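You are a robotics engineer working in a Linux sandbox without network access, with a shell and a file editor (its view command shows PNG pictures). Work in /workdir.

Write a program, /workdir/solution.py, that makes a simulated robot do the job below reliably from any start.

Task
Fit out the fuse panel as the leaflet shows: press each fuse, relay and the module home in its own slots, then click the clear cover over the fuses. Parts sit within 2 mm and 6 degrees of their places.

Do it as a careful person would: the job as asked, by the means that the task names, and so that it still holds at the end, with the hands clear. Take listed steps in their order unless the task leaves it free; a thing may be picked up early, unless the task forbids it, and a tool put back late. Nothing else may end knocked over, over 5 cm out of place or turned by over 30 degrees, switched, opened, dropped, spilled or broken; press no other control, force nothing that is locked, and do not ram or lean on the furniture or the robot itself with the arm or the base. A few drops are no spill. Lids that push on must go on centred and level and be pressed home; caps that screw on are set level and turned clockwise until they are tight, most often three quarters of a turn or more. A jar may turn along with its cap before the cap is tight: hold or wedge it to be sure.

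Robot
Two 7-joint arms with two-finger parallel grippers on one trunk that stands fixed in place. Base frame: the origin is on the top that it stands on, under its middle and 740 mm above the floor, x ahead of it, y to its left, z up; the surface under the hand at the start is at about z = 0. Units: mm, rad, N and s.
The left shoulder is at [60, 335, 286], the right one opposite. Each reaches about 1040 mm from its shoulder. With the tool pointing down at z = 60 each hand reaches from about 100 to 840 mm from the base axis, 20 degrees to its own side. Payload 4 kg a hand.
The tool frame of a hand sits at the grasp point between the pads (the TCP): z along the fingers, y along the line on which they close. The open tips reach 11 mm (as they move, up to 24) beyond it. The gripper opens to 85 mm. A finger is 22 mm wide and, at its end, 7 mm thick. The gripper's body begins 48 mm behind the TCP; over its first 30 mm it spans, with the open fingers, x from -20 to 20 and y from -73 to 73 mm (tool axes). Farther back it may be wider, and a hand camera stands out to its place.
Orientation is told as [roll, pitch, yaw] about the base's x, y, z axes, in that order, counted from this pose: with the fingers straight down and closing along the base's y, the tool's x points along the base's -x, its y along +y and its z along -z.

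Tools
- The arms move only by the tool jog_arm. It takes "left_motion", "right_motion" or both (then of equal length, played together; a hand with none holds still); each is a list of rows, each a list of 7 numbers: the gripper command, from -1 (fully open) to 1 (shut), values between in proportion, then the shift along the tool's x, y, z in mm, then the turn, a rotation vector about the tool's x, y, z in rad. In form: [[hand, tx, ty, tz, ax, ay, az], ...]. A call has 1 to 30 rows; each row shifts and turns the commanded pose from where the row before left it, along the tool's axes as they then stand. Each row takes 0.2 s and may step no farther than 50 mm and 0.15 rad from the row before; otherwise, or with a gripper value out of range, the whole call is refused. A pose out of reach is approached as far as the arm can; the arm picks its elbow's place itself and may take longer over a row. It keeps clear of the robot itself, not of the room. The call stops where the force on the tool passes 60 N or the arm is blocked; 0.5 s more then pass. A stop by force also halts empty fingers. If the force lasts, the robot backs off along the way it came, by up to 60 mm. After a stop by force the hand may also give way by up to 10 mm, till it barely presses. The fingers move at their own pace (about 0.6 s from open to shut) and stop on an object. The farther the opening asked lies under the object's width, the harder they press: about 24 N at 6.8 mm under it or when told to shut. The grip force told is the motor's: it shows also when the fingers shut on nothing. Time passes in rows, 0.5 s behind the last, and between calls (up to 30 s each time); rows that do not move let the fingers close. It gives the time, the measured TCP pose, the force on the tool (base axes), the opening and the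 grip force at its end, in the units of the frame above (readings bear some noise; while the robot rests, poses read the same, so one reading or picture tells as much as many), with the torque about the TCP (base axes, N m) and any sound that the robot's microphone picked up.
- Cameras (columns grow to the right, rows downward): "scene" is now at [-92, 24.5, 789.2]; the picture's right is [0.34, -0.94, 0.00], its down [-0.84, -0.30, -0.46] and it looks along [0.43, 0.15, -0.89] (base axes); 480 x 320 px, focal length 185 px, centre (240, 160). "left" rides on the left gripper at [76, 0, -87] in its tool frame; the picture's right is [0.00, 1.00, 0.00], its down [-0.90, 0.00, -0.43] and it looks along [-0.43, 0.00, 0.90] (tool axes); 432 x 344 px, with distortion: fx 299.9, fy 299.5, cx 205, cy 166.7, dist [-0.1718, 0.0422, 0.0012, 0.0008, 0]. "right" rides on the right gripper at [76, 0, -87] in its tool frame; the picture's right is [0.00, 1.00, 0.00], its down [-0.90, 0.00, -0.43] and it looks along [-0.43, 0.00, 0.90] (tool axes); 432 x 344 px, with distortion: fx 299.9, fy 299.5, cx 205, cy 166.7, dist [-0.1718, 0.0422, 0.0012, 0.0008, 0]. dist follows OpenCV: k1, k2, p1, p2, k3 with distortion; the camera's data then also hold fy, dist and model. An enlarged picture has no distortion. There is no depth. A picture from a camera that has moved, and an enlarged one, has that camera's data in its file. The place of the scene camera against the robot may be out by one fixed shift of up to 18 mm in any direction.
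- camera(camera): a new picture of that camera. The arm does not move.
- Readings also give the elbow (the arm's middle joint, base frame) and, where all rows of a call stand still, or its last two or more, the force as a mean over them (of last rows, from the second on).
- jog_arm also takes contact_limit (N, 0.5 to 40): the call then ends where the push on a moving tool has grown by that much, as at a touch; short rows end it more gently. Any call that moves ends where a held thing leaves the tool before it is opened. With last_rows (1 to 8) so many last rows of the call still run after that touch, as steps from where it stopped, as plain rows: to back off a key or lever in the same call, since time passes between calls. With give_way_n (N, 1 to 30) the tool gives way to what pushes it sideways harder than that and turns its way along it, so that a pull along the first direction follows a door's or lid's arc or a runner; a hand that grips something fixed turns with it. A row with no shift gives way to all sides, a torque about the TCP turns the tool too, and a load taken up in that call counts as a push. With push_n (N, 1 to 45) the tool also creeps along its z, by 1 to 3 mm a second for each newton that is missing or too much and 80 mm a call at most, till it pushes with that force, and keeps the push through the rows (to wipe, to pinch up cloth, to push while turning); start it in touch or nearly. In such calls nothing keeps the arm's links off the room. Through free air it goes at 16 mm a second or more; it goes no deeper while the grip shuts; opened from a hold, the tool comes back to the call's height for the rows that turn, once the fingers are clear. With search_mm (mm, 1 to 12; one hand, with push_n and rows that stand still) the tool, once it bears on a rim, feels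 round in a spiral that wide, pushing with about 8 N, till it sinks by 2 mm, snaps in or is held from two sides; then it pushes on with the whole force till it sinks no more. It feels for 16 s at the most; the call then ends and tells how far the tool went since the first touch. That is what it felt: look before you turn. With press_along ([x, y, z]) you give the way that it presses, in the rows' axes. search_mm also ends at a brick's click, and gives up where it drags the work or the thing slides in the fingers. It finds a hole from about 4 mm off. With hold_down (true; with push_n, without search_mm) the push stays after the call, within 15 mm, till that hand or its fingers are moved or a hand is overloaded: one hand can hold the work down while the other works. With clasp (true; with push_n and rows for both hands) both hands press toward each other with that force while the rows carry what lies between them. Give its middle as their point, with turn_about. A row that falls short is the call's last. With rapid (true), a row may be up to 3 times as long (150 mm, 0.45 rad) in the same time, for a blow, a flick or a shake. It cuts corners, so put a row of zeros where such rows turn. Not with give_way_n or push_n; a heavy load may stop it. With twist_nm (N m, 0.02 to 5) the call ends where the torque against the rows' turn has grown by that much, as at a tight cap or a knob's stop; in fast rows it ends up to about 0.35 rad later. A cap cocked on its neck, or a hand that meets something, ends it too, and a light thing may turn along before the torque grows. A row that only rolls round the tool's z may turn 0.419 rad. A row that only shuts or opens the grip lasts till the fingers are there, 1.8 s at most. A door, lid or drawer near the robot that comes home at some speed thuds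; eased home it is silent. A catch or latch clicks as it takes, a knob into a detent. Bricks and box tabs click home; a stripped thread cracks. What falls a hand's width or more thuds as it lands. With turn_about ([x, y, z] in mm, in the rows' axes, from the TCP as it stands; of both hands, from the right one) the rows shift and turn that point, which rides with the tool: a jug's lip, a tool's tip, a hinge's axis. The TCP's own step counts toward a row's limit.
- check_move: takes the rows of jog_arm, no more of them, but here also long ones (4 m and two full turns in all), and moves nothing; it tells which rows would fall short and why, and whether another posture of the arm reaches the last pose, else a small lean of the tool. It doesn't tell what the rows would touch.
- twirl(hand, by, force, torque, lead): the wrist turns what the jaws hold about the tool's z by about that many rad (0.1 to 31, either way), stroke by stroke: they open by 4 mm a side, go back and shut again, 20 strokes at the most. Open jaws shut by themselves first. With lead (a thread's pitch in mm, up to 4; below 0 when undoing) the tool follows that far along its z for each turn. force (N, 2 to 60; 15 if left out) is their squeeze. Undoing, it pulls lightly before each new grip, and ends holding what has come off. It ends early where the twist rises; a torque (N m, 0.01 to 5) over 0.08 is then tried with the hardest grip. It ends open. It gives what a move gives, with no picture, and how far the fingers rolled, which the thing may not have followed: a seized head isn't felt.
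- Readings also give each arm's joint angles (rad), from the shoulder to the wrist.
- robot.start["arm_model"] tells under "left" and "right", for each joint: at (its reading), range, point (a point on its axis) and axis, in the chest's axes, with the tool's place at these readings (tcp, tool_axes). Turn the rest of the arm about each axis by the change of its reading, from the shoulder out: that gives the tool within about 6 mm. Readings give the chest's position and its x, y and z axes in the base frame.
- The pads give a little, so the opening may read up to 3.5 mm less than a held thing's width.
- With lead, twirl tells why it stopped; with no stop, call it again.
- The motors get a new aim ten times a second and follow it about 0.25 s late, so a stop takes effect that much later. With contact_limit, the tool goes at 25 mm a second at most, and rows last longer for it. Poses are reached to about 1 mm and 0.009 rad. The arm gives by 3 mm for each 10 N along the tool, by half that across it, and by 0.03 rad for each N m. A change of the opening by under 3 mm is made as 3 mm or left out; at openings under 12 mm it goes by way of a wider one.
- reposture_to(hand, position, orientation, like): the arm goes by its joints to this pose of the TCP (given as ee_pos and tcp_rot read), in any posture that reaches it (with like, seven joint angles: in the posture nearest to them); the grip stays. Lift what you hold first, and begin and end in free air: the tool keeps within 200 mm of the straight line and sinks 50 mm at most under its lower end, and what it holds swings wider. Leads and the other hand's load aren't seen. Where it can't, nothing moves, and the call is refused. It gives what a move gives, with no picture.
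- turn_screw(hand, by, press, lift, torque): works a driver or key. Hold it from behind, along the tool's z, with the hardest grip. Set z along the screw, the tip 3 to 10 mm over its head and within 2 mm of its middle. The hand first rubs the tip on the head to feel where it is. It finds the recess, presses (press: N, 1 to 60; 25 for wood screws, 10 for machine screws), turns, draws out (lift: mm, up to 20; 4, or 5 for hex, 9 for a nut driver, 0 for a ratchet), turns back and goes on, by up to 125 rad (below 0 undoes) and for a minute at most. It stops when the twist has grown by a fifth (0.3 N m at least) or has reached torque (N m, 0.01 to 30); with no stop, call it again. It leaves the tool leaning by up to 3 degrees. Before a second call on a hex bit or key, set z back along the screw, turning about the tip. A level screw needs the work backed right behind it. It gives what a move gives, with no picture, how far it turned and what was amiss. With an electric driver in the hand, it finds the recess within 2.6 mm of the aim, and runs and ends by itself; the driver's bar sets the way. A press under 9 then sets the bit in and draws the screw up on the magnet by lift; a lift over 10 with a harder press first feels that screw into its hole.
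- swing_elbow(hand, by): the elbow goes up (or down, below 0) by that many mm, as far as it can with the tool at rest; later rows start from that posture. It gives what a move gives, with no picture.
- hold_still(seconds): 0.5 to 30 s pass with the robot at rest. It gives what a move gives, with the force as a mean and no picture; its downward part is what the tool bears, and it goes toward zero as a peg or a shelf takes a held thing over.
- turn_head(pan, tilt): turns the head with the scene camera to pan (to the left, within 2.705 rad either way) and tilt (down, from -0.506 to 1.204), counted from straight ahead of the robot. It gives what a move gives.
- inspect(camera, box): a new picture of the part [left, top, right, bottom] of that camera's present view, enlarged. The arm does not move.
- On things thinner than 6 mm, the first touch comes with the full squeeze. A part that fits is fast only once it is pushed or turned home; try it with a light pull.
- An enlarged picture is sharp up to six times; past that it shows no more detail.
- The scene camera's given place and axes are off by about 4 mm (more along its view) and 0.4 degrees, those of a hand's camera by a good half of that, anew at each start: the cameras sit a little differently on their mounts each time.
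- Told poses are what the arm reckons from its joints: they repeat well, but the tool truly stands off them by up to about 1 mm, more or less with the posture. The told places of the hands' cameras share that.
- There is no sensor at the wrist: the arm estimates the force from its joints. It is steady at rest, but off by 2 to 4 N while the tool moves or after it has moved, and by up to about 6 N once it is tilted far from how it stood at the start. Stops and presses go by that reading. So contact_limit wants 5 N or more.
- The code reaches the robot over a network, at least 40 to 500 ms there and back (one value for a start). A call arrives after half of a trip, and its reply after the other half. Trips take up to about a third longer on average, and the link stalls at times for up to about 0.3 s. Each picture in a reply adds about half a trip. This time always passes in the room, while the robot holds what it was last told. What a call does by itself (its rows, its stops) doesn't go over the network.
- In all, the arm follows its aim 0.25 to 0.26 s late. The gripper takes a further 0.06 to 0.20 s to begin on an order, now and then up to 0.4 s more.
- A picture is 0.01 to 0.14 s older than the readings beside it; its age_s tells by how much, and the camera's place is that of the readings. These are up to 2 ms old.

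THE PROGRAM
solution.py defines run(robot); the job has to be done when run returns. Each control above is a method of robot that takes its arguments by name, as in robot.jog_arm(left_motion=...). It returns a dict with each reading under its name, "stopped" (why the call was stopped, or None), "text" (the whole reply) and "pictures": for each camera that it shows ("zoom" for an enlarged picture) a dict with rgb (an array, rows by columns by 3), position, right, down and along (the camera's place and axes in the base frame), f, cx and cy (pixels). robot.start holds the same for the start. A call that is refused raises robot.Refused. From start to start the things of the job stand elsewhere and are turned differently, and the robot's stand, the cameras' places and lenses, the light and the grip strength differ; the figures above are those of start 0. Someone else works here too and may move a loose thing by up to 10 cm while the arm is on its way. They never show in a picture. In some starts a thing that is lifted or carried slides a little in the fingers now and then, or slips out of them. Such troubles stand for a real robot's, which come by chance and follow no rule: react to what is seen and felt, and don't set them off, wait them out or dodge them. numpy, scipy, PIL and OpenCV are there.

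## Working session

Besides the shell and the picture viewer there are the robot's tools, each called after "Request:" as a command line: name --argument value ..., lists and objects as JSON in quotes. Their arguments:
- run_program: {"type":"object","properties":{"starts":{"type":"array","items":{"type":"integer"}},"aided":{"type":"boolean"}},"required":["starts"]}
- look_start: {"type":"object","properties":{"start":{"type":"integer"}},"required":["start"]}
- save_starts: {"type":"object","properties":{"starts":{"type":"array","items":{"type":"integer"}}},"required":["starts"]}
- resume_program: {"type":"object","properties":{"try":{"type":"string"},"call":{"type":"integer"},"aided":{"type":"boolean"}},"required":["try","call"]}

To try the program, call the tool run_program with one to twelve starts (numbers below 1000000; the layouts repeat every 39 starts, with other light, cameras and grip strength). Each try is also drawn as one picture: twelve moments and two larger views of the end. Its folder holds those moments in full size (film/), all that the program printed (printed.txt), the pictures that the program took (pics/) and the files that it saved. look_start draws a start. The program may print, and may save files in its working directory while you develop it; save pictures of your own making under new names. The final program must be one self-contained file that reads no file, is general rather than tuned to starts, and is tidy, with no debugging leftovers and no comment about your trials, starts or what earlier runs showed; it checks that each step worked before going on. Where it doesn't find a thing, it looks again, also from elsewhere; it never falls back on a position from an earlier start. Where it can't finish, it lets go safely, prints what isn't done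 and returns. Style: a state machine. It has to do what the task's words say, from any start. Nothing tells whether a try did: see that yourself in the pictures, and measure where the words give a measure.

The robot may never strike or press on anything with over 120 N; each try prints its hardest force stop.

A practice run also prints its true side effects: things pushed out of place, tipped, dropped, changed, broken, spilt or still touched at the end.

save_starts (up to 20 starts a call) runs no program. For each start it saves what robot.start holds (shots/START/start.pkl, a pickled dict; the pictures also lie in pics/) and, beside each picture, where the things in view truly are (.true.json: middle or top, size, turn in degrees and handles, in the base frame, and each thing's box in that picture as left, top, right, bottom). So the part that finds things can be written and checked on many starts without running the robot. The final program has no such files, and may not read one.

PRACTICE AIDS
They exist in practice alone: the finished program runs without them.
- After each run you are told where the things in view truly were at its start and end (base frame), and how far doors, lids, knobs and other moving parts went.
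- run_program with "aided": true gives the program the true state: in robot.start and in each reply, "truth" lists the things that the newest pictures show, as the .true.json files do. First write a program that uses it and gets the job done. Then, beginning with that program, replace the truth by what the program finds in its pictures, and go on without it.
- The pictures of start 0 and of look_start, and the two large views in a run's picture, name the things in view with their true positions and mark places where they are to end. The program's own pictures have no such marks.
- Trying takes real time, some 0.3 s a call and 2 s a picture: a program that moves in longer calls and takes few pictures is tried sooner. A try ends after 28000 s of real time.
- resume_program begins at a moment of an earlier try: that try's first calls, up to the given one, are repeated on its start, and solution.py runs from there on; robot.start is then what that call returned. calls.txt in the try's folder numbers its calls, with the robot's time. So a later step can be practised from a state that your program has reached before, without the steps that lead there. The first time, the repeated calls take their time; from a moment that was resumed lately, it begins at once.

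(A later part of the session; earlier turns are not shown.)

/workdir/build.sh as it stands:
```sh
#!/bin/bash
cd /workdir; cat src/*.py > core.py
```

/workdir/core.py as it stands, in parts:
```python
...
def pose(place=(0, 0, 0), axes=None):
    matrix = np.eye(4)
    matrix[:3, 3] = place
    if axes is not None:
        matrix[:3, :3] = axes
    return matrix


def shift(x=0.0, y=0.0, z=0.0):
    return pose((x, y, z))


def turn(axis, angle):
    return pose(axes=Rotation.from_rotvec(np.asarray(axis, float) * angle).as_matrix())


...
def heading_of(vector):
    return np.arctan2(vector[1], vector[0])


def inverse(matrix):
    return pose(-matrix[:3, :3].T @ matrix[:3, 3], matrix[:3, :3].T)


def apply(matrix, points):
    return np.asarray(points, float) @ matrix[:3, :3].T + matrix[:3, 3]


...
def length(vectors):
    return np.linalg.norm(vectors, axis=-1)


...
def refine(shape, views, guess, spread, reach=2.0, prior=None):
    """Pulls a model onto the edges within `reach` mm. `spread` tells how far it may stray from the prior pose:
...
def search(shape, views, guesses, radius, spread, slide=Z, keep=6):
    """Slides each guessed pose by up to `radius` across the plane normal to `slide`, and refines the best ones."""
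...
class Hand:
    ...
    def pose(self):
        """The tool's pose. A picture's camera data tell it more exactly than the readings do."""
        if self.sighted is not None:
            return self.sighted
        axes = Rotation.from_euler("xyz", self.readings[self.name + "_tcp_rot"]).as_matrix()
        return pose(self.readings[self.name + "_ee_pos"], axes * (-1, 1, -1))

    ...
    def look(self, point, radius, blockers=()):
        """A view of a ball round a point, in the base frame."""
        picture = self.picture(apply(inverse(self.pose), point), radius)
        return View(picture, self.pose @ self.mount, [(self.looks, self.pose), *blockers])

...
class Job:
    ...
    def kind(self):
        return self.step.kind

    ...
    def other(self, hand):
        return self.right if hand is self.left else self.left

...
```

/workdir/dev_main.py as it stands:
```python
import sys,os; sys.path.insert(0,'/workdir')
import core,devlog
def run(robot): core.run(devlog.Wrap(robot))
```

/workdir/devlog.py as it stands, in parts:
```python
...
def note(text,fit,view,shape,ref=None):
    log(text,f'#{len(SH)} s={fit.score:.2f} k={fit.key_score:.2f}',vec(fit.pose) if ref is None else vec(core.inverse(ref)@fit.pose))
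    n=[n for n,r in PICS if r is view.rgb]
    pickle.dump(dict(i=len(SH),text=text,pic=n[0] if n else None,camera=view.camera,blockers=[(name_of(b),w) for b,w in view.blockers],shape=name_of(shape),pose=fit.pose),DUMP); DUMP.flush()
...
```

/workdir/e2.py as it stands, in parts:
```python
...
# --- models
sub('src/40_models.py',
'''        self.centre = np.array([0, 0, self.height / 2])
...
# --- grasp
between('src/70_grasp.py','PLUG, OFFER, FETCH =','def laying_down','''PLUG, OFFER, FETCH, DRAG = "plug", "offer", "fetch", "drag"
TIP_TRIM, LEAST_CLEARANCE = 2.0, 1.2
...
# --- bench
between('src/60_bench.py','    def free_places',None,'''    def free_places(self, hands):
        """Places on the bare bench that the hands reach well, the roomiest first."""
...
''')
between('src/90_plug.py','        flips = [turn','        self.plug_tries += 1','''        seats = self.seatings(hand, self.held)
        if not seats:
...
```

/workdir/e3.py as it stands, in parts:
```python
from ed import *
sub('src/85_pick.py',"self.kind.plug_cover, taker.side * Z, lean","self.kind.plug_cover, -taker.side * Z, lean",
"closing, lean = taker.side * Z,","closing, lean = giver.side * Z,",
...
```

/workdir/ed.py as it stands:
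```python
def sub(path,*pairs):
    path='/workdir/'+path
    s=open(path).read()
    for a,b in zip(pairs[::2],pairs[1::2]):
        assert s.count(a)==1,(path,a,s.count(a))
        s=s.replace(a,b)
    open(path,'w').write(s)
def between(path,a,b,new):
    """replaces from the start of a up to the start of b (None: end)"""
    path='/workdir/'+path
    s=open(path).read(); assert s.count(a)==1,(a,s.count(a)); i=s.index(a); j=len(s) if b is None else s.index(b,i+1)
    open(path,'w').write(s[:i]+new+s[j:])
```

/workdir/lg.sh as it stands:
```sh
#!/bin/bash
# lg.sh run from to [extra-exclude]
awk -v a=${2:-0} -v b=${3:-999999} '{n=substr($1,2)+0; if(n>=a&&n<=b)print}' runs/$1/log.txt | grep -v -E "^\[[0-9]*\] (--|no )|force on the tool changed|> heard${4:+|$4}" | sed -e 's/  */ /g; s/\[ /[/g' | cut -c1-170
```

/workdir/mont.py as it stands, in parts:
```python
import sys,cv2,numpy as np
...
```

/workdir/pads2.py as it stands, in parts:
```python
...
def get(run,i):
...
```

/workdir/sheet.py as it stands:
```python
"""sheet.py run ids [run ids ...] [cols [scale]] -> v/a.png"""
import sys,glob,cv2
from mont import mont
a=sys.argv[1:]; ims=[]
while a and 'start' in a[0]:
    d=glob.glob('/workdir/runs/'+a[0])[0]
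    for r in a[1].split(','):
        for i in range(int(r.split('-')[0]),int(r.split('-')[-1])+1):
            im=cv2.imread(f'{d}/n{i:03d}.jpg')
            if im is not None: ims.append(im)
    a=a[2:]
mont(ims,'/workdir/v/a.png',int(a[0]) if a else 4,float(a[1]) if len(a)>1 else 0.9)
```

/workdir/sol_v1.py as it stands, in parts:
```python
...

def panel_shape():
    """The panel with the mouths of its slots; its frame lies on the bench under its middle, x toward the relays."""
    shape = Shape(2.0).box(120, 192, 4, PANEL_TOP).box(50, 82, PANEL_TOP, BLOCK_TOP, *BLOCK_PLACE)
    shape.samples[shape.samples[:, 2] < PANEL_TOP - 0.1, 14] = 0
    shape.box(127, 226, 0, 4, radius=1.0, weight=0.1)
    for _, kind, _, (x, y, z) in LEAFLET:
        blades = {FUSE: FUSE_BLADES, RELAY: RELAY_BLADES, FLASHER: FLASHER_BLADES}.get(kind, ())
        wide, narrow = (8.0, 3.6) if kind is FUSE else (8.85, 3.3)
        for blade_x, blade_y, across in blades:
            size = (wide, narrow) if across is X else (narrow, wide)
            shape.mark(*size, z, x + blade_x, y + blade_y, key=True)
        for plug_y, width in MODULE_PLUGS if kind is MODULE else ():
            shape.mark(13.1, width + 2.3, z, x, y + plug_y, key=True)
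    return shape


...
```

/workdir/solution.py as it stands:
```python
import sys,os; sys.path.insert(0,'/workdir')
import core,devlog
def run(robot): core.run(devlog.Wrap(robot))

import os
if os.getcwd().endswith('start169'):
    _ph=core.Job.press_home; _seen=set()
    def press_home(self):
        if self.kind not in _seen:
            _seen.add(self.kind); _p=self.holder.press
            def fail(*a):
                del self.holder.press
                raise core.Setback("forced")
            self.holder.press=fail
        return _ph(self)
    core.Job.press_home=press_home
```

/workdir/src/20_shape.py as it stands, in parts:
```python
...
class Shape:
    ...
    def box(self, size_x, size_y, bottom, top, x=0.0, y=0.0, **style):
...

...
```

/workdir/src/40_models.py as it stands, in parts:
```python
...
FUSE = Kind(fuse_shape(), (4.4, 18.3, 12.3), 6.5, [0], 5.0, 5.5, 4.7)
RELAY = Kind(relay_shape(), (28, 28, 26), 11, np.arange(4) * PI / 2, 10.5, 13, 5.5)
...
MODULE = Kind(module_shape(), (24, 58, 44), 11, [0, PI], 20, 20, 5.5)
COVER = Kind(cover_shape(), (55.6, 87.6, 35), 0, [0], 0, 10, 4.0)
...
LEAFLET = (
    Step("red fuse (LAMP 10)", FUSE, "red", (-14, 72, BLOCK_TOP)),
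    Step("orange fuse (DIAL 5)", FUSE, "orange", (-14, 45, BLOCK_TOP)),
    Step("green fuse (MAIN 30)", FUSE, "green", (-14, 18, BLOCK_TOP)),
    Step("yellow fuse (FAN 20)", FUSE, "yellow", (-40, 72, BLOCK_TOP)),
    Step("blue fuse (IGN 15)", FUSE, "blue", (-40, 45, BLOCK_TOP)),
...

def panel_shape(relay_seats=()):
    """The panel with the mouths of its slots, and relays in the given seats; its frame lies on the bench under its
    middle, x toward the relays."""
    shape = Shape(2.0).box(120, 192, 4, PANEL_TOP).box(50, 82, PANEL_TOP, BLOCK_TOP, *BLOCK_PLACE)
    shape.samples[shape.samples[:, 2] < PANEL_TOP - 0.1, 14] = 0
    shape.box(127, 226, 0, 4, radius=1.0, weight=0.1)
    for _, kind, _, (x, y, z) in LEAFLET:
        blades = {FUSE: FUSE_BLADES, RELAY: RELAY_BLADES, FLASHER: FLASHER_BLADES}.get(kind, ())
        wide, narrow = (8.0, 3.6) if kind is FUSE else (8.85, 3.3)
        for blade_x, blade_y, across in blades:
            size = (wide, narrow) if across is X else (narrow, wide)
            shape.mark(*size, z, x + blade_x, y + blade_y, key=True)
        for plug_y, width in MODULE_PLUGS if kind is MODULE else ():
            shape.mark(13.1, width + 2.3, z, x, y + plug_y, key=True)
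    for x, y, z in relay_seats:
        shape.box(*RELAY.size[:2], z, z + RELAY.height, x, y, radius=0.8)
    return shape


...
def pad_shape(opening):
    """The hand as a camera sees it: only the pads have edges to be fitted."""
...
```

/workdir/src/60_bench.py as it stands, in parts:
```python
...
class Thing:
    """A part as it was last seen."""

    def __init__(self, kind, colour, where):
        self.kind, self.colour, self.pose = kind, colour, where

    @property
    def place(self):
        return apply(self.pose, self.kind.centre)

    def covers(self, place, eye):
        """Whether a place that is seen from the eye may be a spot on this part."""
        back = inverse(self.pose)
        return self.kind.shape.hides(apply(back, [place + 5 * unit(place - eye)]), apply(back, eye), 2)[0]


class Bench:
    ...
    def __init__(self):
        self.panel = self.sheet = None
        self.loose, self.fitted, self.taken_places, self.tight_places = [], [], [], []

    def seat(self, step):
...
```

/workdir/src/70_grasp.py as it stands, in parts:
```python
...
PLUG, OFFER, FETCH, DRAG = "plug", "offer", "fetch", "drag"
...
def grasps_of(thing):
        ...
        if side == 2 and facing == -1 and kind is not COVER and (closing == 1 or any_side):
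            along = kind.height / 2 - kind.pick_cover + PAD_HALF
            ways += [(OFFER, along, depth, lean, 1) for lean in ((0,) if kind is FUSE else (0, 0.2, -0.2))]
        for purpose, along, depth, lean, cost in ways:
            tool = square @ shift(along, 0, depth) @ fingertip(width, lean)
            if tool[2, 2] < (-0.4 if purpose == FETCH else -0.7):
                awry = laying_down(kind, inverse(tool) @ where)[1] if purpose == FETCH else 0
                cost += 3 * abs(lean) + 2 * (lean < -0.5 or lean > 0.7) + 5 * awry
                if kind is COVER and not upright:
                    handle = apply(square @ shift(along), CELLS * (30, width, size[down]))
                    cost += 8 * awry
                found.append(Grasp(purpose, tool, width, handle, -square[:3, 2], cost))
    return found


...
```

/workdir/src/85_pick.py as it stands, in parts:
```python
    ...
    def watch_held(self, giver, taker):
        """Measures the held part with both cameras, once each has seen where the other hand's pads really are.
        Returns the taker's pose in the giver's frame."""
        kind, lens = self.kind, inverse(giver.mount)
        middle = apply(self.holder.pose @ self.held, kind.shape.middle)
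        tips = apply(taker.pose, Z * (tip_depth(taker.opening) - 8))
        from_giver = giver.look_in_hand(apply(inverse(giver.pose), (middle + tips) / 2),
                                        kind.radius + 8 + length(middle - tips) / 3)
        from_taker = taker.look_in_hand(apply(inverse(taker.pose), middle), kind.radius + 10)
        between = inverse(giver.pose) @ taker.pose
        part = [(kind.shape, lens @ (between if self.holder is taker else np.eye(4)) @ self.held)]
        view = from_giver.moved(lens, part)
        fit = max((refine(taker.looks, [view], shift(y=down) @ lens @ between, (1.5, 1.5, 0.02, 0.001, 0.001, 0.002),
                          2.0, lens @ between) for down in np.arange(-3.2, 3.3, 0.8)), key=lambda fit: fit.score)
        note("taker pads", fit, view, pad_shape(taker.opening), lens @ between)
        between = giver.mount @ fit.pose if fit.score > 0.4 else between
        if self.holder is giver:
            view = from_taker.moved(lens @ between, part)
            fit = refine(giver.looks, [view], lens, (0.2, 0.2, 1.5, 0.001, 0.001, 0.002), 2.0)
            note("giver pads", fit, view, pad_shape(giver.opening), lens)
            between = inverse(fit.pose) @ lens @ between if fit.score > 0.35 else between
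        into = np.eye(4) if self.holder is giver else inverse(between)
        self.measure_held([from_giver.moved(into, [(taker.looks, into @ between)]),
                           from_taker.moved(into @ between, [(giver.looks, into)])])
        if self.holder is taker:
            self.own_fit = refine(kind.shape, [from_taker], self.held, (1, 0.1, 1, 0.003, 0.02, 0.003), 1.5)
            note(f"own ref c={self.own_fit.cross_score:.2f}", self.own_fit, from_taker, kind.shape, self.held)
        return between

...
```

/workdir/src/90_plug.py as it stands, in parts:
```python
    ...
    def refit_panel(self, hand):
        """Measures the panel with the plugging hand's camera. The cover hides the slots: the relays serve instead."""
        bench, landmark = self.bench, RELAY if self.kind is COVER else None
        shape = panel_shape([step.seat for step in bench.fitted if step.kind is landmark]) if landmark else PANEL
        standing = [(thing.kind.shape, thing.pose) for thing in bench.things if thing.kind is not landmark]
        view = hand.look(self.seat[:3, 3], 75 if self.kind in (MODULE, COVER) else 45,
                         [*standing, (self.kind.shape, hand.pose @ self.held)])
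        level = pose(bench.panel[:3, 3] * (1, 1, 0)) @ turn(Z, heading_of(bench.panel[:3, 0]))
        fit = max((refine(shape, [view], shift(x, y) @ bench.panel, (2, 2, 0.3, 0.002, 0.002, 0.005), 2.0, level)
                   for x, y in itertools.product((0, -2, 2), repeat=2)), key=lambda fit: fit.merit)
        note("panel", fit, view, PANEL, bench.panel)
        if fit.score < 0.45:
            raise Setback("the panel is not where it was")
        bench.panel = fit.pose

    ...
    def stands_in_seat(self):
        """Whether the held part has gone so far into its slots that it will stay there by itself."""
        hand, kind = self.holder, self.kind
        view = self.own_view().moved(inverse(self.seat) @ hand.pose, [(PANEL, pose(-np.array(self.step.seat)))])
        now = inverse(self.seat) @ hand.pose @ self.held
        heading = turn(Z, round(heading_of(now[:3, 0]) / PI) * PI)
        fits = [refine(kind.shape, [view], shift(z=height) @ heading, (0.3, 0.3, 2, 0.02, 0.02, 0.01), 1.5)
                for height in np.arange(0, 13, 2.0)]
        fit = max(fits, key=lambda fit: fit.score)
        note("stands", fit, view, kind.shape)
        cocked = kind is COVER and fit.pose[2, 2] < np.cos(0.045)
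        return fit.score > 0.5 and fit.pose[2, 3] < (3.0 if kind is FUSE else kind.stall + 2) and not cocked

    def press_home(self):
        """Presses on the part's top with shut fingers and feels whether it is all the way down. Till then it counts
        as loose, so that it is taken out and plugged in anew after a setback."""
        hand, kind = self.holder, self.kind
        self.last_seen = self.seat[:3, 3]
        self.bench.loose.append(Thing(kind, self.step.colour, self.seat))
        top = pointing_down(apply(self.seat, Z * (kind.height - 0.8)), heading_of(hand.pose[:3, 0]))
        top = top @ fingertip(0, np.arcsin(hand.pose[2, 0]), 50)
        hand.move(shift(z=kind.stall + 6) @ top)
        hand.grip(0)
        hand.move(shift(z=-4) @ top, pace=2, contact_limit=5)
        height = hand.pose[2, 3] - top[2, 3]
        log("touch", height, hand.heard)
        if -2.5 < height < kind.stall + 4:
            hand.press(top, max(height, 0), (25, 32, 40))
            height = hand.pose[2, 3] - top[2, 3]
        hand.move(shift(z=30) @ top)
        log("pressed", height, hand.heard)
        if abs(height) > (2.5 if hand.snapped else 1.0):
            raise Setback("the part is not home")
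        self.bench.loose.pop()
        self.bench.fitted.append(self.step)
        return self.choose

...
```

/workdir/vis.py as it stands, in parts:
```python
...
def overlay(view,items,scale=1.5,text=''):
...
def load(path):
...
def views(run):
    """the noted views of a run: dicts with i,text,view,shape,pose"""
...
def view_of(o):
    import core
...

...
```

View /workdir/v/a.png

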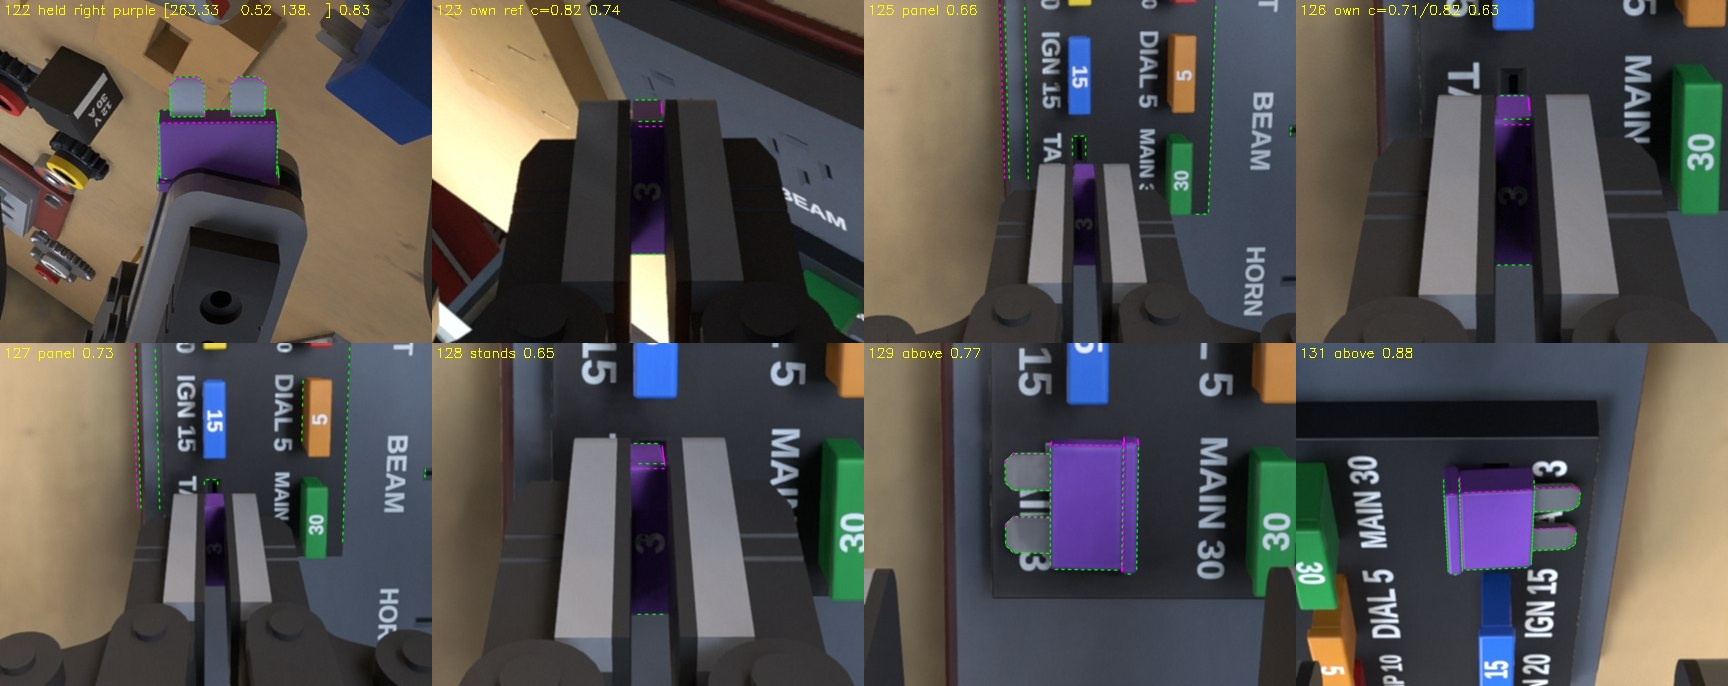

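```bash
cd /workdir && cat > e1.py <<'E'
from ed import *
sub('src/40_models.py','''def panel_shape(relay_seats=()):
    """The panel with the mouths of its slots, and relays in the given seats; its frame lies on the bench under its
    middle, x toward the relays."""
''','''def panel_shape():
    """The panel with the mouths of its slots; its frame lies on the bench under its middle, x toward the relays."""
''','''    for x, y, z in relay_seats:
        shape.box(*RELAY.size[:2], z, z + RELAY.height, x, y, radius=0.8)
''','')
sub('src/20_shape.py','''    @property
    def middle(self):''','''    def include(self, other, place):
        """Adds another shape, shifted to a place; its edges count as plain ones at this shape's spacing."""
        samples, planes = other.samples.copy(), other.planes.copy()
        samples[:, :3] += place
        samples[:, 14:] *= (other.spacing / self.spacing, 0)
        planes[:, 3] += planes[:, :3] @ place
        self.first_plane += [len(self.planes) + first for first in other.first_plane]
        self.samples, self.planes = np.vstack([self.samples, samples]), np.vstack([self.planes, planes])

    @property
    def middle(self):''')
sub('src/60_bench.py','''        self.panel = self.sheet = None
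''','''        self.panel = self.sheet = None
        self.panel_looks = panel_shape()
''','''    @property
    def things(self):''','''    def note_fitted(self, step):
        self.fitted.append(step)
        self.panel_looks.include(step.kind.shape, step.seat)

    @property
    def things(self):''')
between('src/90_plug.py','''        """Measures the panel with the plugging''','''        view = hand.look(self.seat''','''        """Measures the panel, with the parts that are in it, by the plugging hand's camera."""
        bench, shape = self.bench, self.bench.panel_looks
        standing = [(thing.kind.shape, thing.pose) for thing in bench.loose]
''')
sub('src/90_plug.py','self.bench.fitted.append(self.step)','self.bench.note_fitted(self.step)','(3.0 if kind is FUSE','(1.5 if kind is FUSE')
sub('src/70_grasp.py','if kind is COVER and not upright:','if kind is COVER and not upright or kind is MODULE and purpose == PLUG:')
E
python e1.py && ./build.sh && cat > pcov.py <<'E'
from pads2 import *
import glob,os,multiprocessing as mp
def one(run):
    V=views(run); out=[]; L=open(f'runs/{run}/log.txt').read()
    for o in V:
        if o['text']!='panel' or o['i']<8: continue
        op=lambda n: round(float(re.search(r'\((.*)\)',n).group(1))-0.2,1)
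        m=re.search(r'panel #%d s=([\d.]+) k=[\d.]+ \[(.*?)\]'%o['i'],L); d=np.array(m.group(2).split(),float)
        p=o['pose']; ref=p@inverse(pose(d[:3])@turn(np.radians(d[3:])+1e-9,1))
        v=view_of(o); F=panel_shape(); keep=[]; n_in=0
        for k,((n,_),(s,w)) in enumerate(zip(o['blockers'],v.blockers)):
            st=[t for t in LEAFLET if t.kind.shape is s and length(apply(ref,t.seat)-w[:3,3])<0.5] if k<len(v.blockers)-1 else []
            if st: F.include(s,st[0].seat); n_in+=1
            else: keep.append((pad_shape(op(n)) if n.startswith('hand_shape') else s,w))
        v.blockers=keep; level=pose(ref[:3,3]*(1,1,0))@turn(Z,heading_of(ref[:3,0]))
        t=time.time()
        f=max((refine(F,[v],shift(x,y)@ref,(2,2,0.3,0.002,0.002,0.005),2.0,level) for x,y in itertools.product((0,-2,2),repeat=2)),key=lambda f:f.merit)
        seat=LEAFLET[n_in].seat if n_in<12 else (0,0,0)
        out.append((run,o['i'],n_in,float(m.group(1)),f.score,time.time()-t,*(apply(f.pose,seat)-apply(p,seat)),*apply(f.pose,seat)))
        if (run,o['i']) in (('047_start169',125),('047_start169',127)): cv2.imwrite(f'v/p{o["i"]}.png',overlay(v,[(F,f.pose)],1.5,''))
    return out
if __name__=='__main__':
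    runs=[os.path.basename(d) for d in sorted(glob.glob('runs/047*'))]
    with mp.Pool(2) as P: R=sum(P.map(one,runs),[])
    pickle.dump(R,open('pc.pkl','wb'))
    A=np.array([r[2:] for r in R])
    for n in range(12):
        a=A[A[:,0]==n]; print(n,len(a),'s old/new',a[:,1].mean().round(2),a[:,2].mean().round(2),a[:,2].min().round(2),'t',a[:,3].mean().round(1),'d mean',a[:,4:7].mean(0),'std',a[:,4:7].std(0))
    for r in R:
        if np.abs(r[6:9]).max()>0.7: print(r[0][9:],*r[1:3],np.round(r[3:9],2))
E
timeout 570 python pcov.py
```

```text
0 18 s old/new 0.78 0.78 0.67 t 0.6 d mean [0. 0. 0.] std [0. 0. 0.]
1 16 s old/new 0.78 0.77 0.71 t 0.6 d mean [0.   0.   0.02] std [0.01 0.01 0.02]
2 16 s old/new 0.8 0.79 0.75 t 0.6 d mean [0.   0.   0.02] std [0.01 0.04 0.03]
3 16 s old/new 0.81 0.75 0.68 t 1.6 d mean [0.02 0.03 0.08] std [0.01 0.03 0.07]
4 16 s old/new 0.8 0.72 0.63 t 1.7 d mean [0.02 0.01 0.11] std [0.02 0.03 0.09]
5 18 s old/new 0.79 0.71 0.6 t 1.6 d mean [ 0.07 -0.11 -0.02] std [0.17 0.13 0.49]
6 24 s old/new 0.71 0.69 0.62 t 2.2 d mean [ 0.01  0.   -0.01] std [0.02 0.   0.03]
7 24 s old/new 0.67 0.63 0.43 t 2.2 d mean [-0.02 -0.    0.24] std [0.18 0.56 0.3 ]
8 34 s old/new 0.75 0.61 0.39 t 2.5 d mean [-0.04 -0.03 -0.02] std [0.08 0.16 0.12]
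9 20 s old/new 0.76 0.75 0.53 t 2.5 d mean [-0.    0.1   0.03] std [0.04 0.12 0.1 ]
10 14 s old/new 0.71 0.73 0.64 t 3.4 d mean [0.04 0.04 0.28] std [0.14 0.06 0.29]/workdir/pcov.py:28: RuntimeWarning: Mean of empty slice.
  a=A[A[:,0]==n]; print(n,len(a),'s old/new',a[:,1].mean().round(2),a[:,2].mean().round(2),a[:,2].min().round(2),'t',a[:,3].mean().round(1),'d mean',a[:,4:7].mean(0),'std',a[:,4:7].std(0))
numpy/_core/_methods.py:144: RuntimeWarning: invalid value encountered in scalar divide
  ret = ret.dtype.type(ret / rcount)
Traceback (most recent call last):
  File "/workdir/pcov.py", line 28, in <module>
    a=A[A[:,0]==n]; print(n,len(a),'s old/new',a[:,1].mean().round(2),a[:,2].mean().round(2),a[:,2].min().round(2),'t',a[:,3].mean().round(1),'d mean',a[:,4:7].mean(0),'std',a[:,4:7].std(0))
                                                                                             ~~~~~~~~~~^^
ValueError: zero-size array to reduction operation minimum which has no identity
```

```bash
cd /workdir && python - <<'E'
import pickle,numpy as np
np.set_printoptions(precision=2,suppress=True,linewidth=200)
R=pickle.load(open('pc.pkl','rb'))
for r in R:
    if np.abs(r[6:9]).max()>0.55 or r[4]<0.5: print(r[0][9:],*r[1:3],np.round(r[3:12],2))
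E
python mont.py v/a.png 2 1 v/p125.png v/p127.png; ./lg.sh 047_start138 500 640 'stops so|pads|own c|rolls|meet|width|above|taken|FOUND' | cut -c1-120
```

```text
120 220 8 [  0.82   0.42   3.09   0.06   0.13   0.16 306.9  318.74  22.  ]
120 222 8 [  0.81   0.4    2.81   0.13   0.17   0.02 306.79 318.68  21.95]
128 149 7 [  0.64   0.67   3.78   0.12   0.28   0.59 307.18 364.02  22.85]
128 203 8 [  0.83   0.47   1.83   0.    -0.25  -0.13 307.54 318.53  22.  ]
130 185 8 [  0.79   0.41   2.5    0.11   0.15   0.21 306.83 317.9   21.96]
130 187 8 [  0.79   0.39   2.57  -0.23   0.06   0.04 306.55 317.61  21.89]
132 236 8 [  0.81   0.43   1.55  -0.03  -0.07   0.15 306.22 119.85  21.77]
137 227 8 [  0.89   0.47   2.58  -0.09   0.    -0.04 307.69 117.74  22.15]
137 229 8 [  0.91   0.44   2.52  -0.05  -0.39   0.12 307.66 117.47  22.13]
138 226 10 [   0.67    0.73    4.05    0.17    0.08    0.61  257.05 -281.97   22.83]
138 232 8 [   0.79    0.48    2.9    -0.18   -0.15   -0.12  257.07 -232.49   22.25]
138 234 8 [   0.84    0.43    2.87   -0.2    -0.44   -0.24  257.29 -232.27   22.4 ]
142 176 7 [  0.6    0.61   1.43   0.21   0.36   0.77 305.98 162.35  23.05]
142 182 7 [  0.53   0.56   1.17   0.17   0.84   0.9  306.07 162.33  22.98]
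142 184 7 [  0.59   0.58   0.96   0.2    0.37   0.77 306.21 162.21  23.06]
142 218 10 [  0.66   0.67   2.79   0.19   0.06   0.81 306.14  66.38  23.02]
142 220 10 [  0.77   0.7    3.79   0.15   0.04   0.67 306.17  66.66  22.98]
142 226 8 [  0.84   0.47   2.67  -0.1   -0.13  -0.   306.84 117.36  22.42]
142 228 8 [  0.85   0.44   3.07  -0.13  -0.3   -0.1  306.93 116.89  22.33]
169 125 5 [  0.66   0.6    1.97   0.05   0.01   0.57 233.42 354.59  28.4 ]
169 127 5 [  0.73   0.62   1.05   0.77  -0.49  -1.9  233.03 354.66  28.44]
169 643 7 [  0.88   0.49   1.04  -0.03  -2.27  -0.02 306.83 360.99  22.21]
169 645 7 [  0.81   0.43   1.01  -0.06  -1.05  -0.08 306.75 362.03  22.2 ]
169 657 7 [  0.73   0.58   1.04  -0.62  -0.03   0.38 305.58 362.5   22.12]
[500] held left grey [206.67 0.18 51. ] #130 s=0.48 k=0.60 [1.92 -0.09 0.92 0.09 -0.23 -0.11]
[500] own ref c=0.36 #131 s=0.35 k=0.00 [-1.07 -0.1 0.4 0.11 -2.11 0.02]
[507] panel #133 s=0.63 k=0.52 [-0.63 0.62 0.22 0.04 -0.04 0.01]
[510] panel #135 s=0.67 k=0.60 [0. -0.02 0.03 -0. 0. 0. ]
[512] off [0.05 0.22 13.29 -0.11 0.26 0.12] 13.98 [1.49 0.78 0.54 1.61 -0.49 0.89 -0.77]
[513] push 17 [0.88 -0.05 5.68] [-0.8 2.3 27.3] []
[514] push 21 [1.19 0.04 3.78] [-1.5 2.6 27.8] []
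[515] push 25 [1.2 -0.16 2.28] [-1.1 4. 27.6] []
[517] stands #136 s=0.54 k=0.70 [0.34 0.16 12.55 -0.54 -2.65 0.14]
[525] held left grey [37.14 0.44 24. ] #138 s=0.44 k=0.58 [-0.52 0.08 11.45 -0.07 3.02 0.11]
[525] own ref c=0.35 #139 s=0.38 k=0.00 [0.3 0. 0.1 0.03 -0.81 0.03]
[532] panel #141 s=0.62 k=0.53 [0.23 -0. -0.02 0.01 -0.01 0.04]
[535] panel #143 s=0.63 k=0.56 [-0.2 -0.17 0.12 0.01 -0.01 0. ]
[537] off [-0.01 -0.12 14. -0.04 0.2 0.19] 25.97 [1.54 0.8 0.56 1.64 -0.48 0.83 -0.8 ]
[538] push 17 [0.45 -1.02 -0.92] [2.6 1.4 14.7] []
[539] push 21 [0.45 -1.02 -0.92] [2.1 1.3 18.5] []
[540] push 25 [0.45 -1.12 -0.93] [1. 1. 21.5] []
[542] stands #144 s=0.43 k=0.00 [0.06 0.29 0.34 -0.6 1.66 0.36]
[550] held left grey [36.36 0.44 37.5 ] #146 s=0.42 k=0.19 [4.15 -0.08 8.11 -0. 23.7 -0.02]
[550] own ref c=0.96 #147 s=0.78 k=0.00 [-0.02 0. 0.92 0.01 0.8 0.01]
[556] panel #148 s=0.84 k=0.80 [0.68 -0.17 -0.04 0.04 0.02 0.17]
[558] panel #149 s=0.84 k=0.83 [-0.57 -0.15 0.03 -0.01 -0.01 0.01]
[559] SETBACK black relay (START) plug the part sits badly in the fingers
[567] ===== black relay (START)
[568] unreached 320 [310. 565. 346. 169.09 61.72 -0. ]
[571] grasp right offer 1 28.0 40.0 0.32
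[583] held right grey [211.3 0.2 57.5] #151 s=0.72 k=0.70 [-0.02 0.82 0.99 0.74 0.16 0.08]
[588] held right grey [212.31 0.2 66. ] #154 s=0.60 k=0.68 [-0.15 -0.87 -0.53 0.07 -0.54 -0.32]
[594] held left grey [210. 0.19 53. ] #156 s=0.49 k=0.60 [1.6 0.26 -0.59 -0.24 -1.97 0.2 ]
[594] own ref c=0.89 #157 s=0.79 k=0.00 [-4.38 -0.01 -3.95 -0.02 2.7 -0.06]
[601] panel #159 s=0.62 k=0.54 [0.18 0.33 -0.27 -0.06 0.03 -0.04]
[604] panel #161 s=0.66 k=0.61 [0.01 0.08 0.08 -0.01 -0.01 -0.09]
[606] off [0.47 0.17 13.64 0.06 -0.22 0.09] 12.83 [1.22 0.74 0.11 1.57 -0.13 0.85 -1.05]
[607] push 17 [1.18 -0.34 -1.87] [1.7 1.5 15.1] ['snap']
[613] touch 0.05 ['snap']
[614] push 25 [-0.1 -0.72 -0.26] [-0.3 2.7 24.4] ['snap']
[616] pressed -0.05 ['snap']
[616] ===== blue relay (BEAM)
[619] grasp right offer 1 28.0 40.0 0.32
[631] held right blue [217.95 0.52 112. ] #163 s=0.72 k=0.67 [-0.03 0.31 0.78 0.79 0.03 -0.06]
[636] held right blue [214.57 0.46 99. ] #166 s=0.64 k=0.61 [0.01 -1.58 -1.21 -2.02 -0.01 0.04]
```

View /workdir/v/a.png

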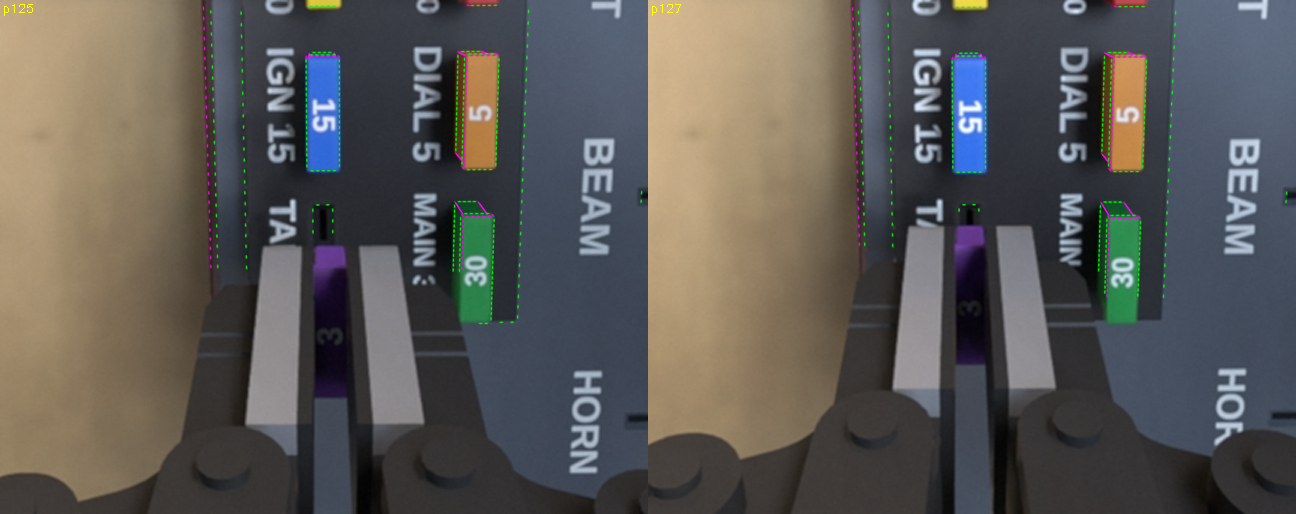

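```bash
cd /workdir && cat > e1.py <<'E'
from ed import *
sub('src/60_bench.py','''        self.panel_looks = panel_shape()
''','','''    def note_fitted(self, step):
        self.fitted.append(step)
        self.panel_looks.include(step.kind.shape, step.seat)

''','')
between('src/90_plug.py','''        """Measures the panel, with the parts''','''        view = hand.look(self.seat''','''        """Measures the panel with the plugging hand's camera. Where few slots show, fitted parts serve as marks."""
        bench, shape, marks = self.bench, panel_shape(), {FUSE: FUSE, COVER: RELAY}.get(self.kind)
        standing = [(thing.kind.shape, thing.pose) for thing in bench.loose]
        for step in bench.fitted:
            if step.kind is marks:
                shape.include(marks.shape, step.seat)
            else:
                standing.append((step.kind.shape, bench.seat(step)))
''')
sub('src/90_plug.py','self.bench.note_fitted(self.step)','self.bench.fitted.append(self.step)')
E
python e1.py && ./build.sh && python sheet.py 047_start138 129,130,131,136,138,139,155,156,157,144,146,147 4 0.95; grep -h "\] held" runs/047*/log.txt | grep -o "held [a-z]* [a-z/]* .* s=[0-9.]*" | awk '{s=$NF; sub("s=","",s); k=$3; n[k]++; if (s<0.55) b[k]++; t[k]+=s} END{for (k in n) print k,n[k],b[k]+0,t[k]/n[k]}'
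```

```text
orange 54 0 0.753333
purple 29 0 0.845517
blue/grey 2 1 0.575
grey/blue 3 1 0.536667
grey 102 18 0.636961
red 25 0 0.8312
yellow 24 0 0.825833
blue 53 3 0.763208
green 25 0 0.8448
```

View /workdir/v/a.png

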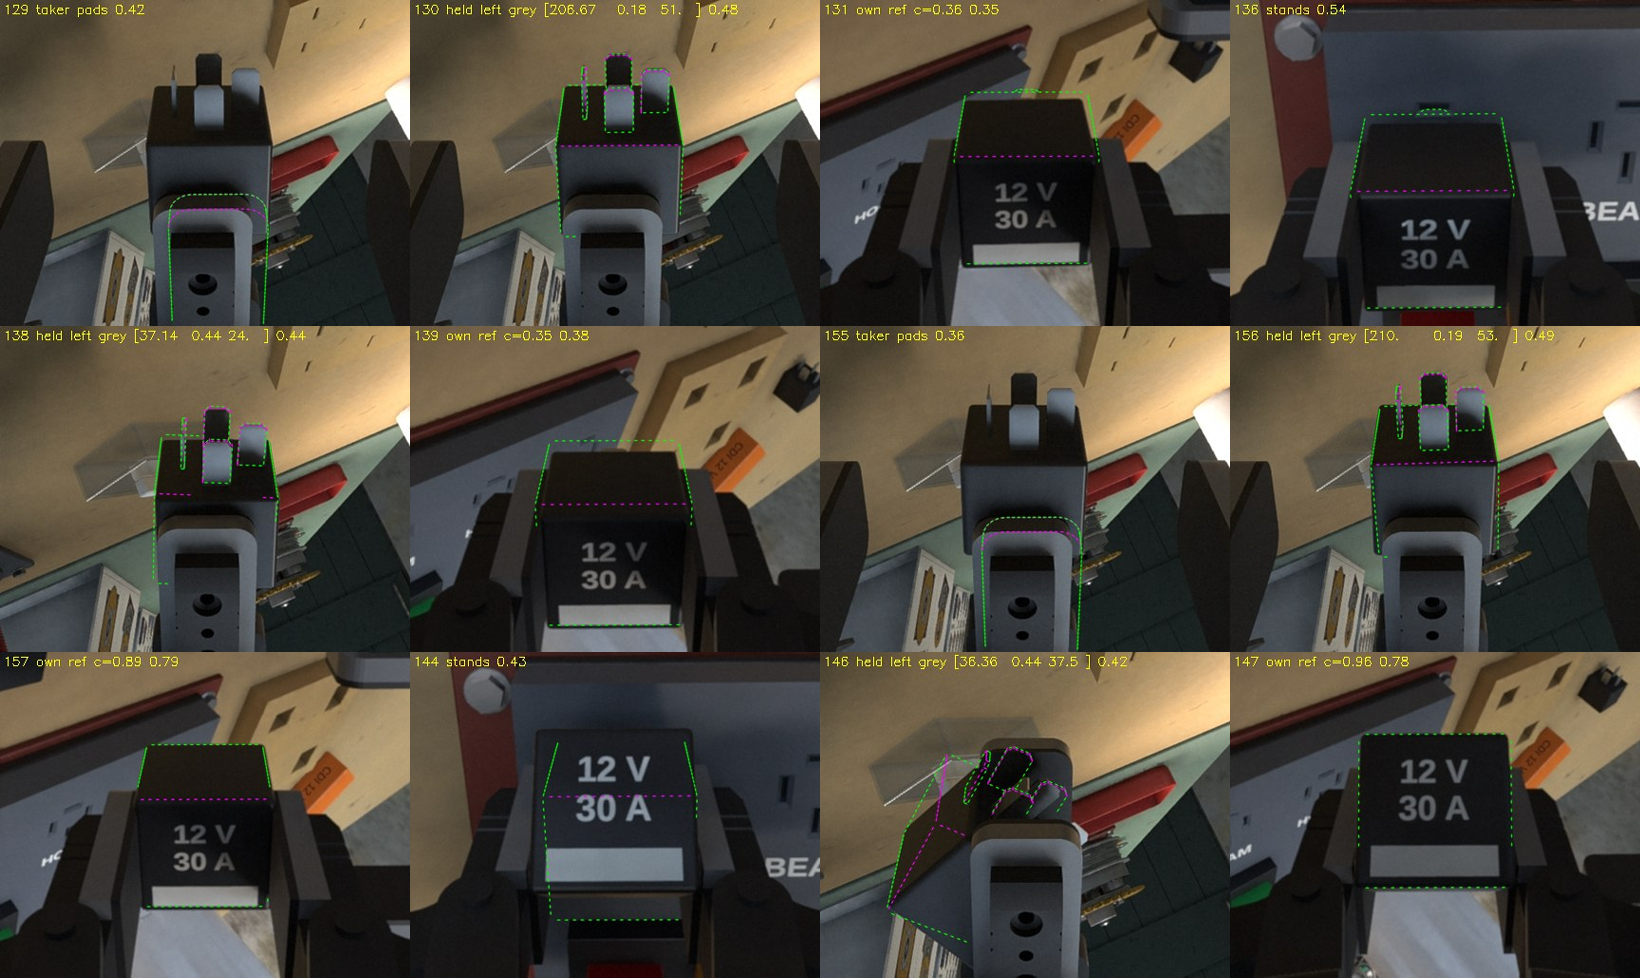

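```bash
cd /workdir && cat > pads4.py <<'E'
from pads2 import *
import glob,os,multiprocessing as mp
def one(run):
    out=[]; V=views(run)
    for o in V:
        if o['text']!='taker pads': continue
        v,S,ref,o=get(run,o['i']); sp=(1.5,1.5,0.02,0.001,0.001,0.002)
        fs=[refine(S,[v],shift(x,y)@ref,sp,2.0,ref) for x in (0,-2.2,2.2,-4.4,4.4) for y in np.arange(-4,4.1,0.8)]
        f0=max(fs[1:10],key=lambda f:f.score); f=max(fs,key=lambda f:f.score)
        out.append((run,o['i'],V[o['i']+1]['text'][:5],round(2*np.abs(S.corners[:,1]).min()),f0.score,f.score,*(f.pose-f0.pose)[:2,3],*(f.pose-ref)[:2,3]))
    return out
if __name__=='__main__':
    runs=[os.path.basename(d) for d in sorted(glob.glob('runs/047*')) if '169' not in d]
    with mp.Pool(2) as P: R=sum(P.map(one,runs),[])
    pickle.dump(R,open('pads.pkl','wb'))
    for run in runs:
        for t in ('giver','held '):
            A=np.array([r[4:] for r in R if r[0]==run and r[2]==t]); g=A[A[:,1]>0.6]
            print(run[9:],t,len(A),'s',A[:,0].mean().round(2),A[:,1].mean().round(2),'low',(A[:,1]<0.6).sum(),'chg',(np.hypot(A[:,2],A[:,3])>.4).sum(),'x',g[:,4].min().round(1),g[:,4].max().round(1),'y',g[:,5].min().round(1),g[:,5].max().round(1))
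    print([(r[0][9:],r[1],r[2],r[3],*np.round([r[5],r[8],r[9]],1).tolist()) for r in R if r[5]<0.6])
E
timeout 575 python pads4.py
```

```text
120 giver 12 s 0.53 0.58 low 5 chg 4 x -0.6 0.0 y -0.2 0.5
120 held  14 s 0.79 0.79 low 0 chg 0 x -1.0 0.0 y -0.8 0.3
128 giver 11 s 0.59 0.6 low 5 chg 2 x -1.0 -0.7 y 0.6 0.9
128 held  15 s 0.82 0.82 low 0 chg 0 x -1.6 -0.6 y -1.7 0.6
130 giver 11 s 0.64 0.65 low 5 chg 1 x -0.1 0.8 y 0.3 1.1
130 held  13 s 0.82 0.82 low 0 chg 0 x -0.7 0.5 y -1.5 0.5
132 giver 12 s 0.61 0.66 low 5 chg 1 x -2.1 -0.3 y -2.2 2.3
132 held  12 s 0.82 0.82 low 0 chg 0 x -1.5 -0.2 y -2.0 1.9
137 giver 11 s 0.68 0.68 low 5 chg 0 x -0.3 0.4 y -1.1 1.4
137 held  14 s 0.86 0.86 low 0 chg 0 x -0.3 0.5 y -1.3 1.4
138 giver 12 s 0.46 0.62 low 6 chg 6 x -2.2 -1.7 y -0.5 -0.0
138 held  17 s 0.62 0.84 low 0 chg 8 x -2.5 -1.7 y -0.8 1.0
142 giver 13 s 0.62 0.66 low 4 chg 3 x -1.7 -1.0 y -3.5 3.7
142 held  14 s 0.76 0.8 low 0 chg 2 x -2.0 -1.1 y -3.4 3.3
[('120', 138, 'giver', 49, 0.6, -1.0, 0.1), ('120', 150, 'giver', 48, 0.4, -0.2, -1.3), ('120', 179, 'giver', 45, 0.0, 0.0, -4.0), ('120', 188, 'giver', 44, 0.1, -4.4, 2.4), ('120', 200, 'giver', 50, 0.1, 0.0, 4.0), ('128', 124, 'giver', 48, 0.3, -1.5, 0.1), ('128', 140, 'giver', 49, 0.2, -3.3, 0.1), ('128', 152, 'giver', 48, 0.3, -0.9, 0.7), ('128', 174, 'giver', 45, 0.2, -4.4, 4.0), ('128', 186, 'giver', 51, 0.3, -0.6, 0.9), ('130', 120, 'giver', 49, 0.5, -0.3, 0.5), ('130', 132, 'giver', 49, 0.3, -0.5, 0.6), ('130', 144, 'giver', 48, 0.6, -0.5, -0.8), ('130', 156, 'giver', 45, 0.3, -1.3, 0.8), ('130', 170, 'giver', 50, 0.2, 2.2, 1.6), ('132', 167, 'giver', 48, 0.4, 0.4, 0.7), ('132', 183, 'giver', 49, 0.4, -1.2, 0.3), ('132', 195, 'giver', 49, 0.4, -1.4, 0.0), ('132', 207, 'giver', 44, 0.2, 0.0, 1.6), ('132', 219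, 'giver', 50, 0.5, -0.1, -0.3), ('137', 150, 'giver', 49, 0.3, 0.3, -4.1), ('137', 168, 'giver', 49, 0.4, -1.4, -2.1), ('137', 188, 'giver', 48, 0.4, 0.0, -0.8), ('137', 200, 'giver', 44, 0.4, -0.3, 0.2), ('137', 212, 'giver', 50, 0.5, 0.4, 0.6), ('138', 126, 'giver', 48, 0.5, -2.1, 0.7), ('138', 152, 'giver', 48, 0.4, -2.0, 0.3), ('138', 164, 'giver', 48, 0.4, -2.3, 0.5), ('138', 185, 'giver', 48, 0.2, -2.2, 0.8), ('138', 205, 'giver', 44, 0.3, -0.8, -4.3), ('138', 217, 'giver', 51, 0.4, -3.9, 0.1), ('142', 167, 'giver', 48, 0.4, -5.9, 0.4), ('142', 187, 'giver', 49, 0.4, 1.4, -0.1), ('142', 199, 'giver', 45, 0.1, 0.0, 4.0), ('142', 211, 'giver', 50, 0.3, -5.8, 0.4)]
```

```bash
cd /workdir && cat > e1.py <<'E'
from ed import *
between('src/85_pick.py','''        fit = max((refine(taker.looks''','''        note("taker pads"''','''        guesses = [shift(x, y) @ lens @ between for x in (-2.2, 0, 2.2) for y in np.arange(-5, 6) * 0.8]
        fit = max((refine(taker.looks, [view], guess, (1.5, 1.5, 0.02, 0.001, 0.001, 0.002), 2.0, lens @ between)
                   for guess in guesses), key=lambda fit: fit.score)
''')
sub('src/85_pick.py','giver.mount @ fit.pose if fit.score > 0.4 else','giver.mount @ fit.pose if fit.score > 0.55 else')
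E
python e1.py && ./build.sh && ./lg.sh 047_start120 860 900 'stops so|pads|own c|rolls' | cut -c1-150; ./lg.sh 047_start169 1160 1210 'stops so|pads|own c|rolls' | cut -c1-150 | tail -8;  ./lg.sh 047_start169 2248 2272 'stops so|pads|own c|rolls' | cut -c1-150
```

```text
[862] panel #207 s=0.72 k=0.33 [-1.7 0.69 0.42 -0.11 -0.08 0.25]
[865] panel #209 s=0.82 k=0.62 [-0.14 0.09 0.01 -0. -0.03 0.04]
[867] off [0.18 -0.06 13.4 0.1 0.05 -0.09] 17.32 [0.41 0.35 0.19 2.45 -0.14 0.35 0.11]
[868] push 17 [0.9 0.23 0.11] [-1.3 -1.5 21.4] ['snap']
[874] touch 0.0 ['snap']
[875] push 25 [-0.53 0.85 -0.39] [0.3 -0.6 27.9] ['snap']
[877] pressed -0.2 ['snap']
[877] ===== fuse cover
[878] grasp left plug 1.2 8.0 20.0 0.24
[881] above #210 s=0.79 k=0.81 [-0.38 -0.94 0.38 -0.87 0.02 -0.08]
[886] width 8.0 [0.3 -0.7 4.1] 39.5 [-0.24 -0.28 0.09] [-0.17 0.74 0.29 1.85 0.38 0.61 1.23]
[894] held left grey [36. 0.12 122. ] #212 s=0.55 k=0.43 [-0.06 0.07 -1.65 -2.72 0.04 -0.07]
[894] own ref c=0.74 #213 s=0.76 k=0.59 [-0.03 0.18 0.12 0.19 0.05 -0.02]
[897] SETBACK fuse cover plug the hand does not reach the seat with the part held so
[1190] width 28.0 [1.5 1.6 3.8] 27.3 [0.45 -0.19 0.85] [0.99 0.83 -0.56 1.78 0.63 0.72 1.58]
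[1195] held right grey [214.29 0.15 46. ] #332 s=0.73 k=0.71 [0.02 0.96 1.17 1.06 -0.06 -0.12]
[1198] meet 0 [0.79 1.05 -0.01 1.2 -1.14 0.86 -1.75] [-0.21 0.89 0.55 1.63 -0.73 1.64 0.9 ]
[1200] held right grey [213.33 0.12 39. ] #335 s=0.66 k=0.65 [-0.02 -1.9 -1.72 -1.16 0.16 -0.09]
[1202] taken 13.0 28.0 [2.4 2.8 0.8] [-3.2 3.7 2.5]
[1206] held left grey [228. 0.14 37. ] #337 s=0.53 k=0.70 [0.42 -0.1 1.83 0.15 1.4 -0.02]
[1206] own ref c=0.92 #338 s=0.86 k=0.00 [-0.81 0.12 -1.69 0.03 -0.15 0.11]
[1209] SETBACK black relay (HORN) plug the hand does not reach the seat with the part held so
[2248] grasp right plug 0.75 8.0 20.0 0.29
[2252] above #646 s=0.93 k=0.92 [0.02 -0.97 -1.72 -0.4 0.35 -0.17]
[2257] width 8.0 [-0.9 1.5 3.7] 28.1 [-0.03 0.04 0.27] [1.27 1.07 -0.03 0.87 -0.06 0.97 0.31]
[2265] held right grey [28.42 0.16 122. ] #648 s=0.44 k=0.30 [-0.04 -0.64 1.13 -2.19 -0.12 -0.06]
[2265] own ref c=0.73 #649 s=0.68 k=0.65 [-0.01 -0.01 -0.57 0.01 -0.05 -0.06]
[2271] SETBACK fuse cover plug the right hand did not get where it was sent (None)
```

```bash
cd /workdir && cp dev_main.py solution.py
```

```text
(no output)
```

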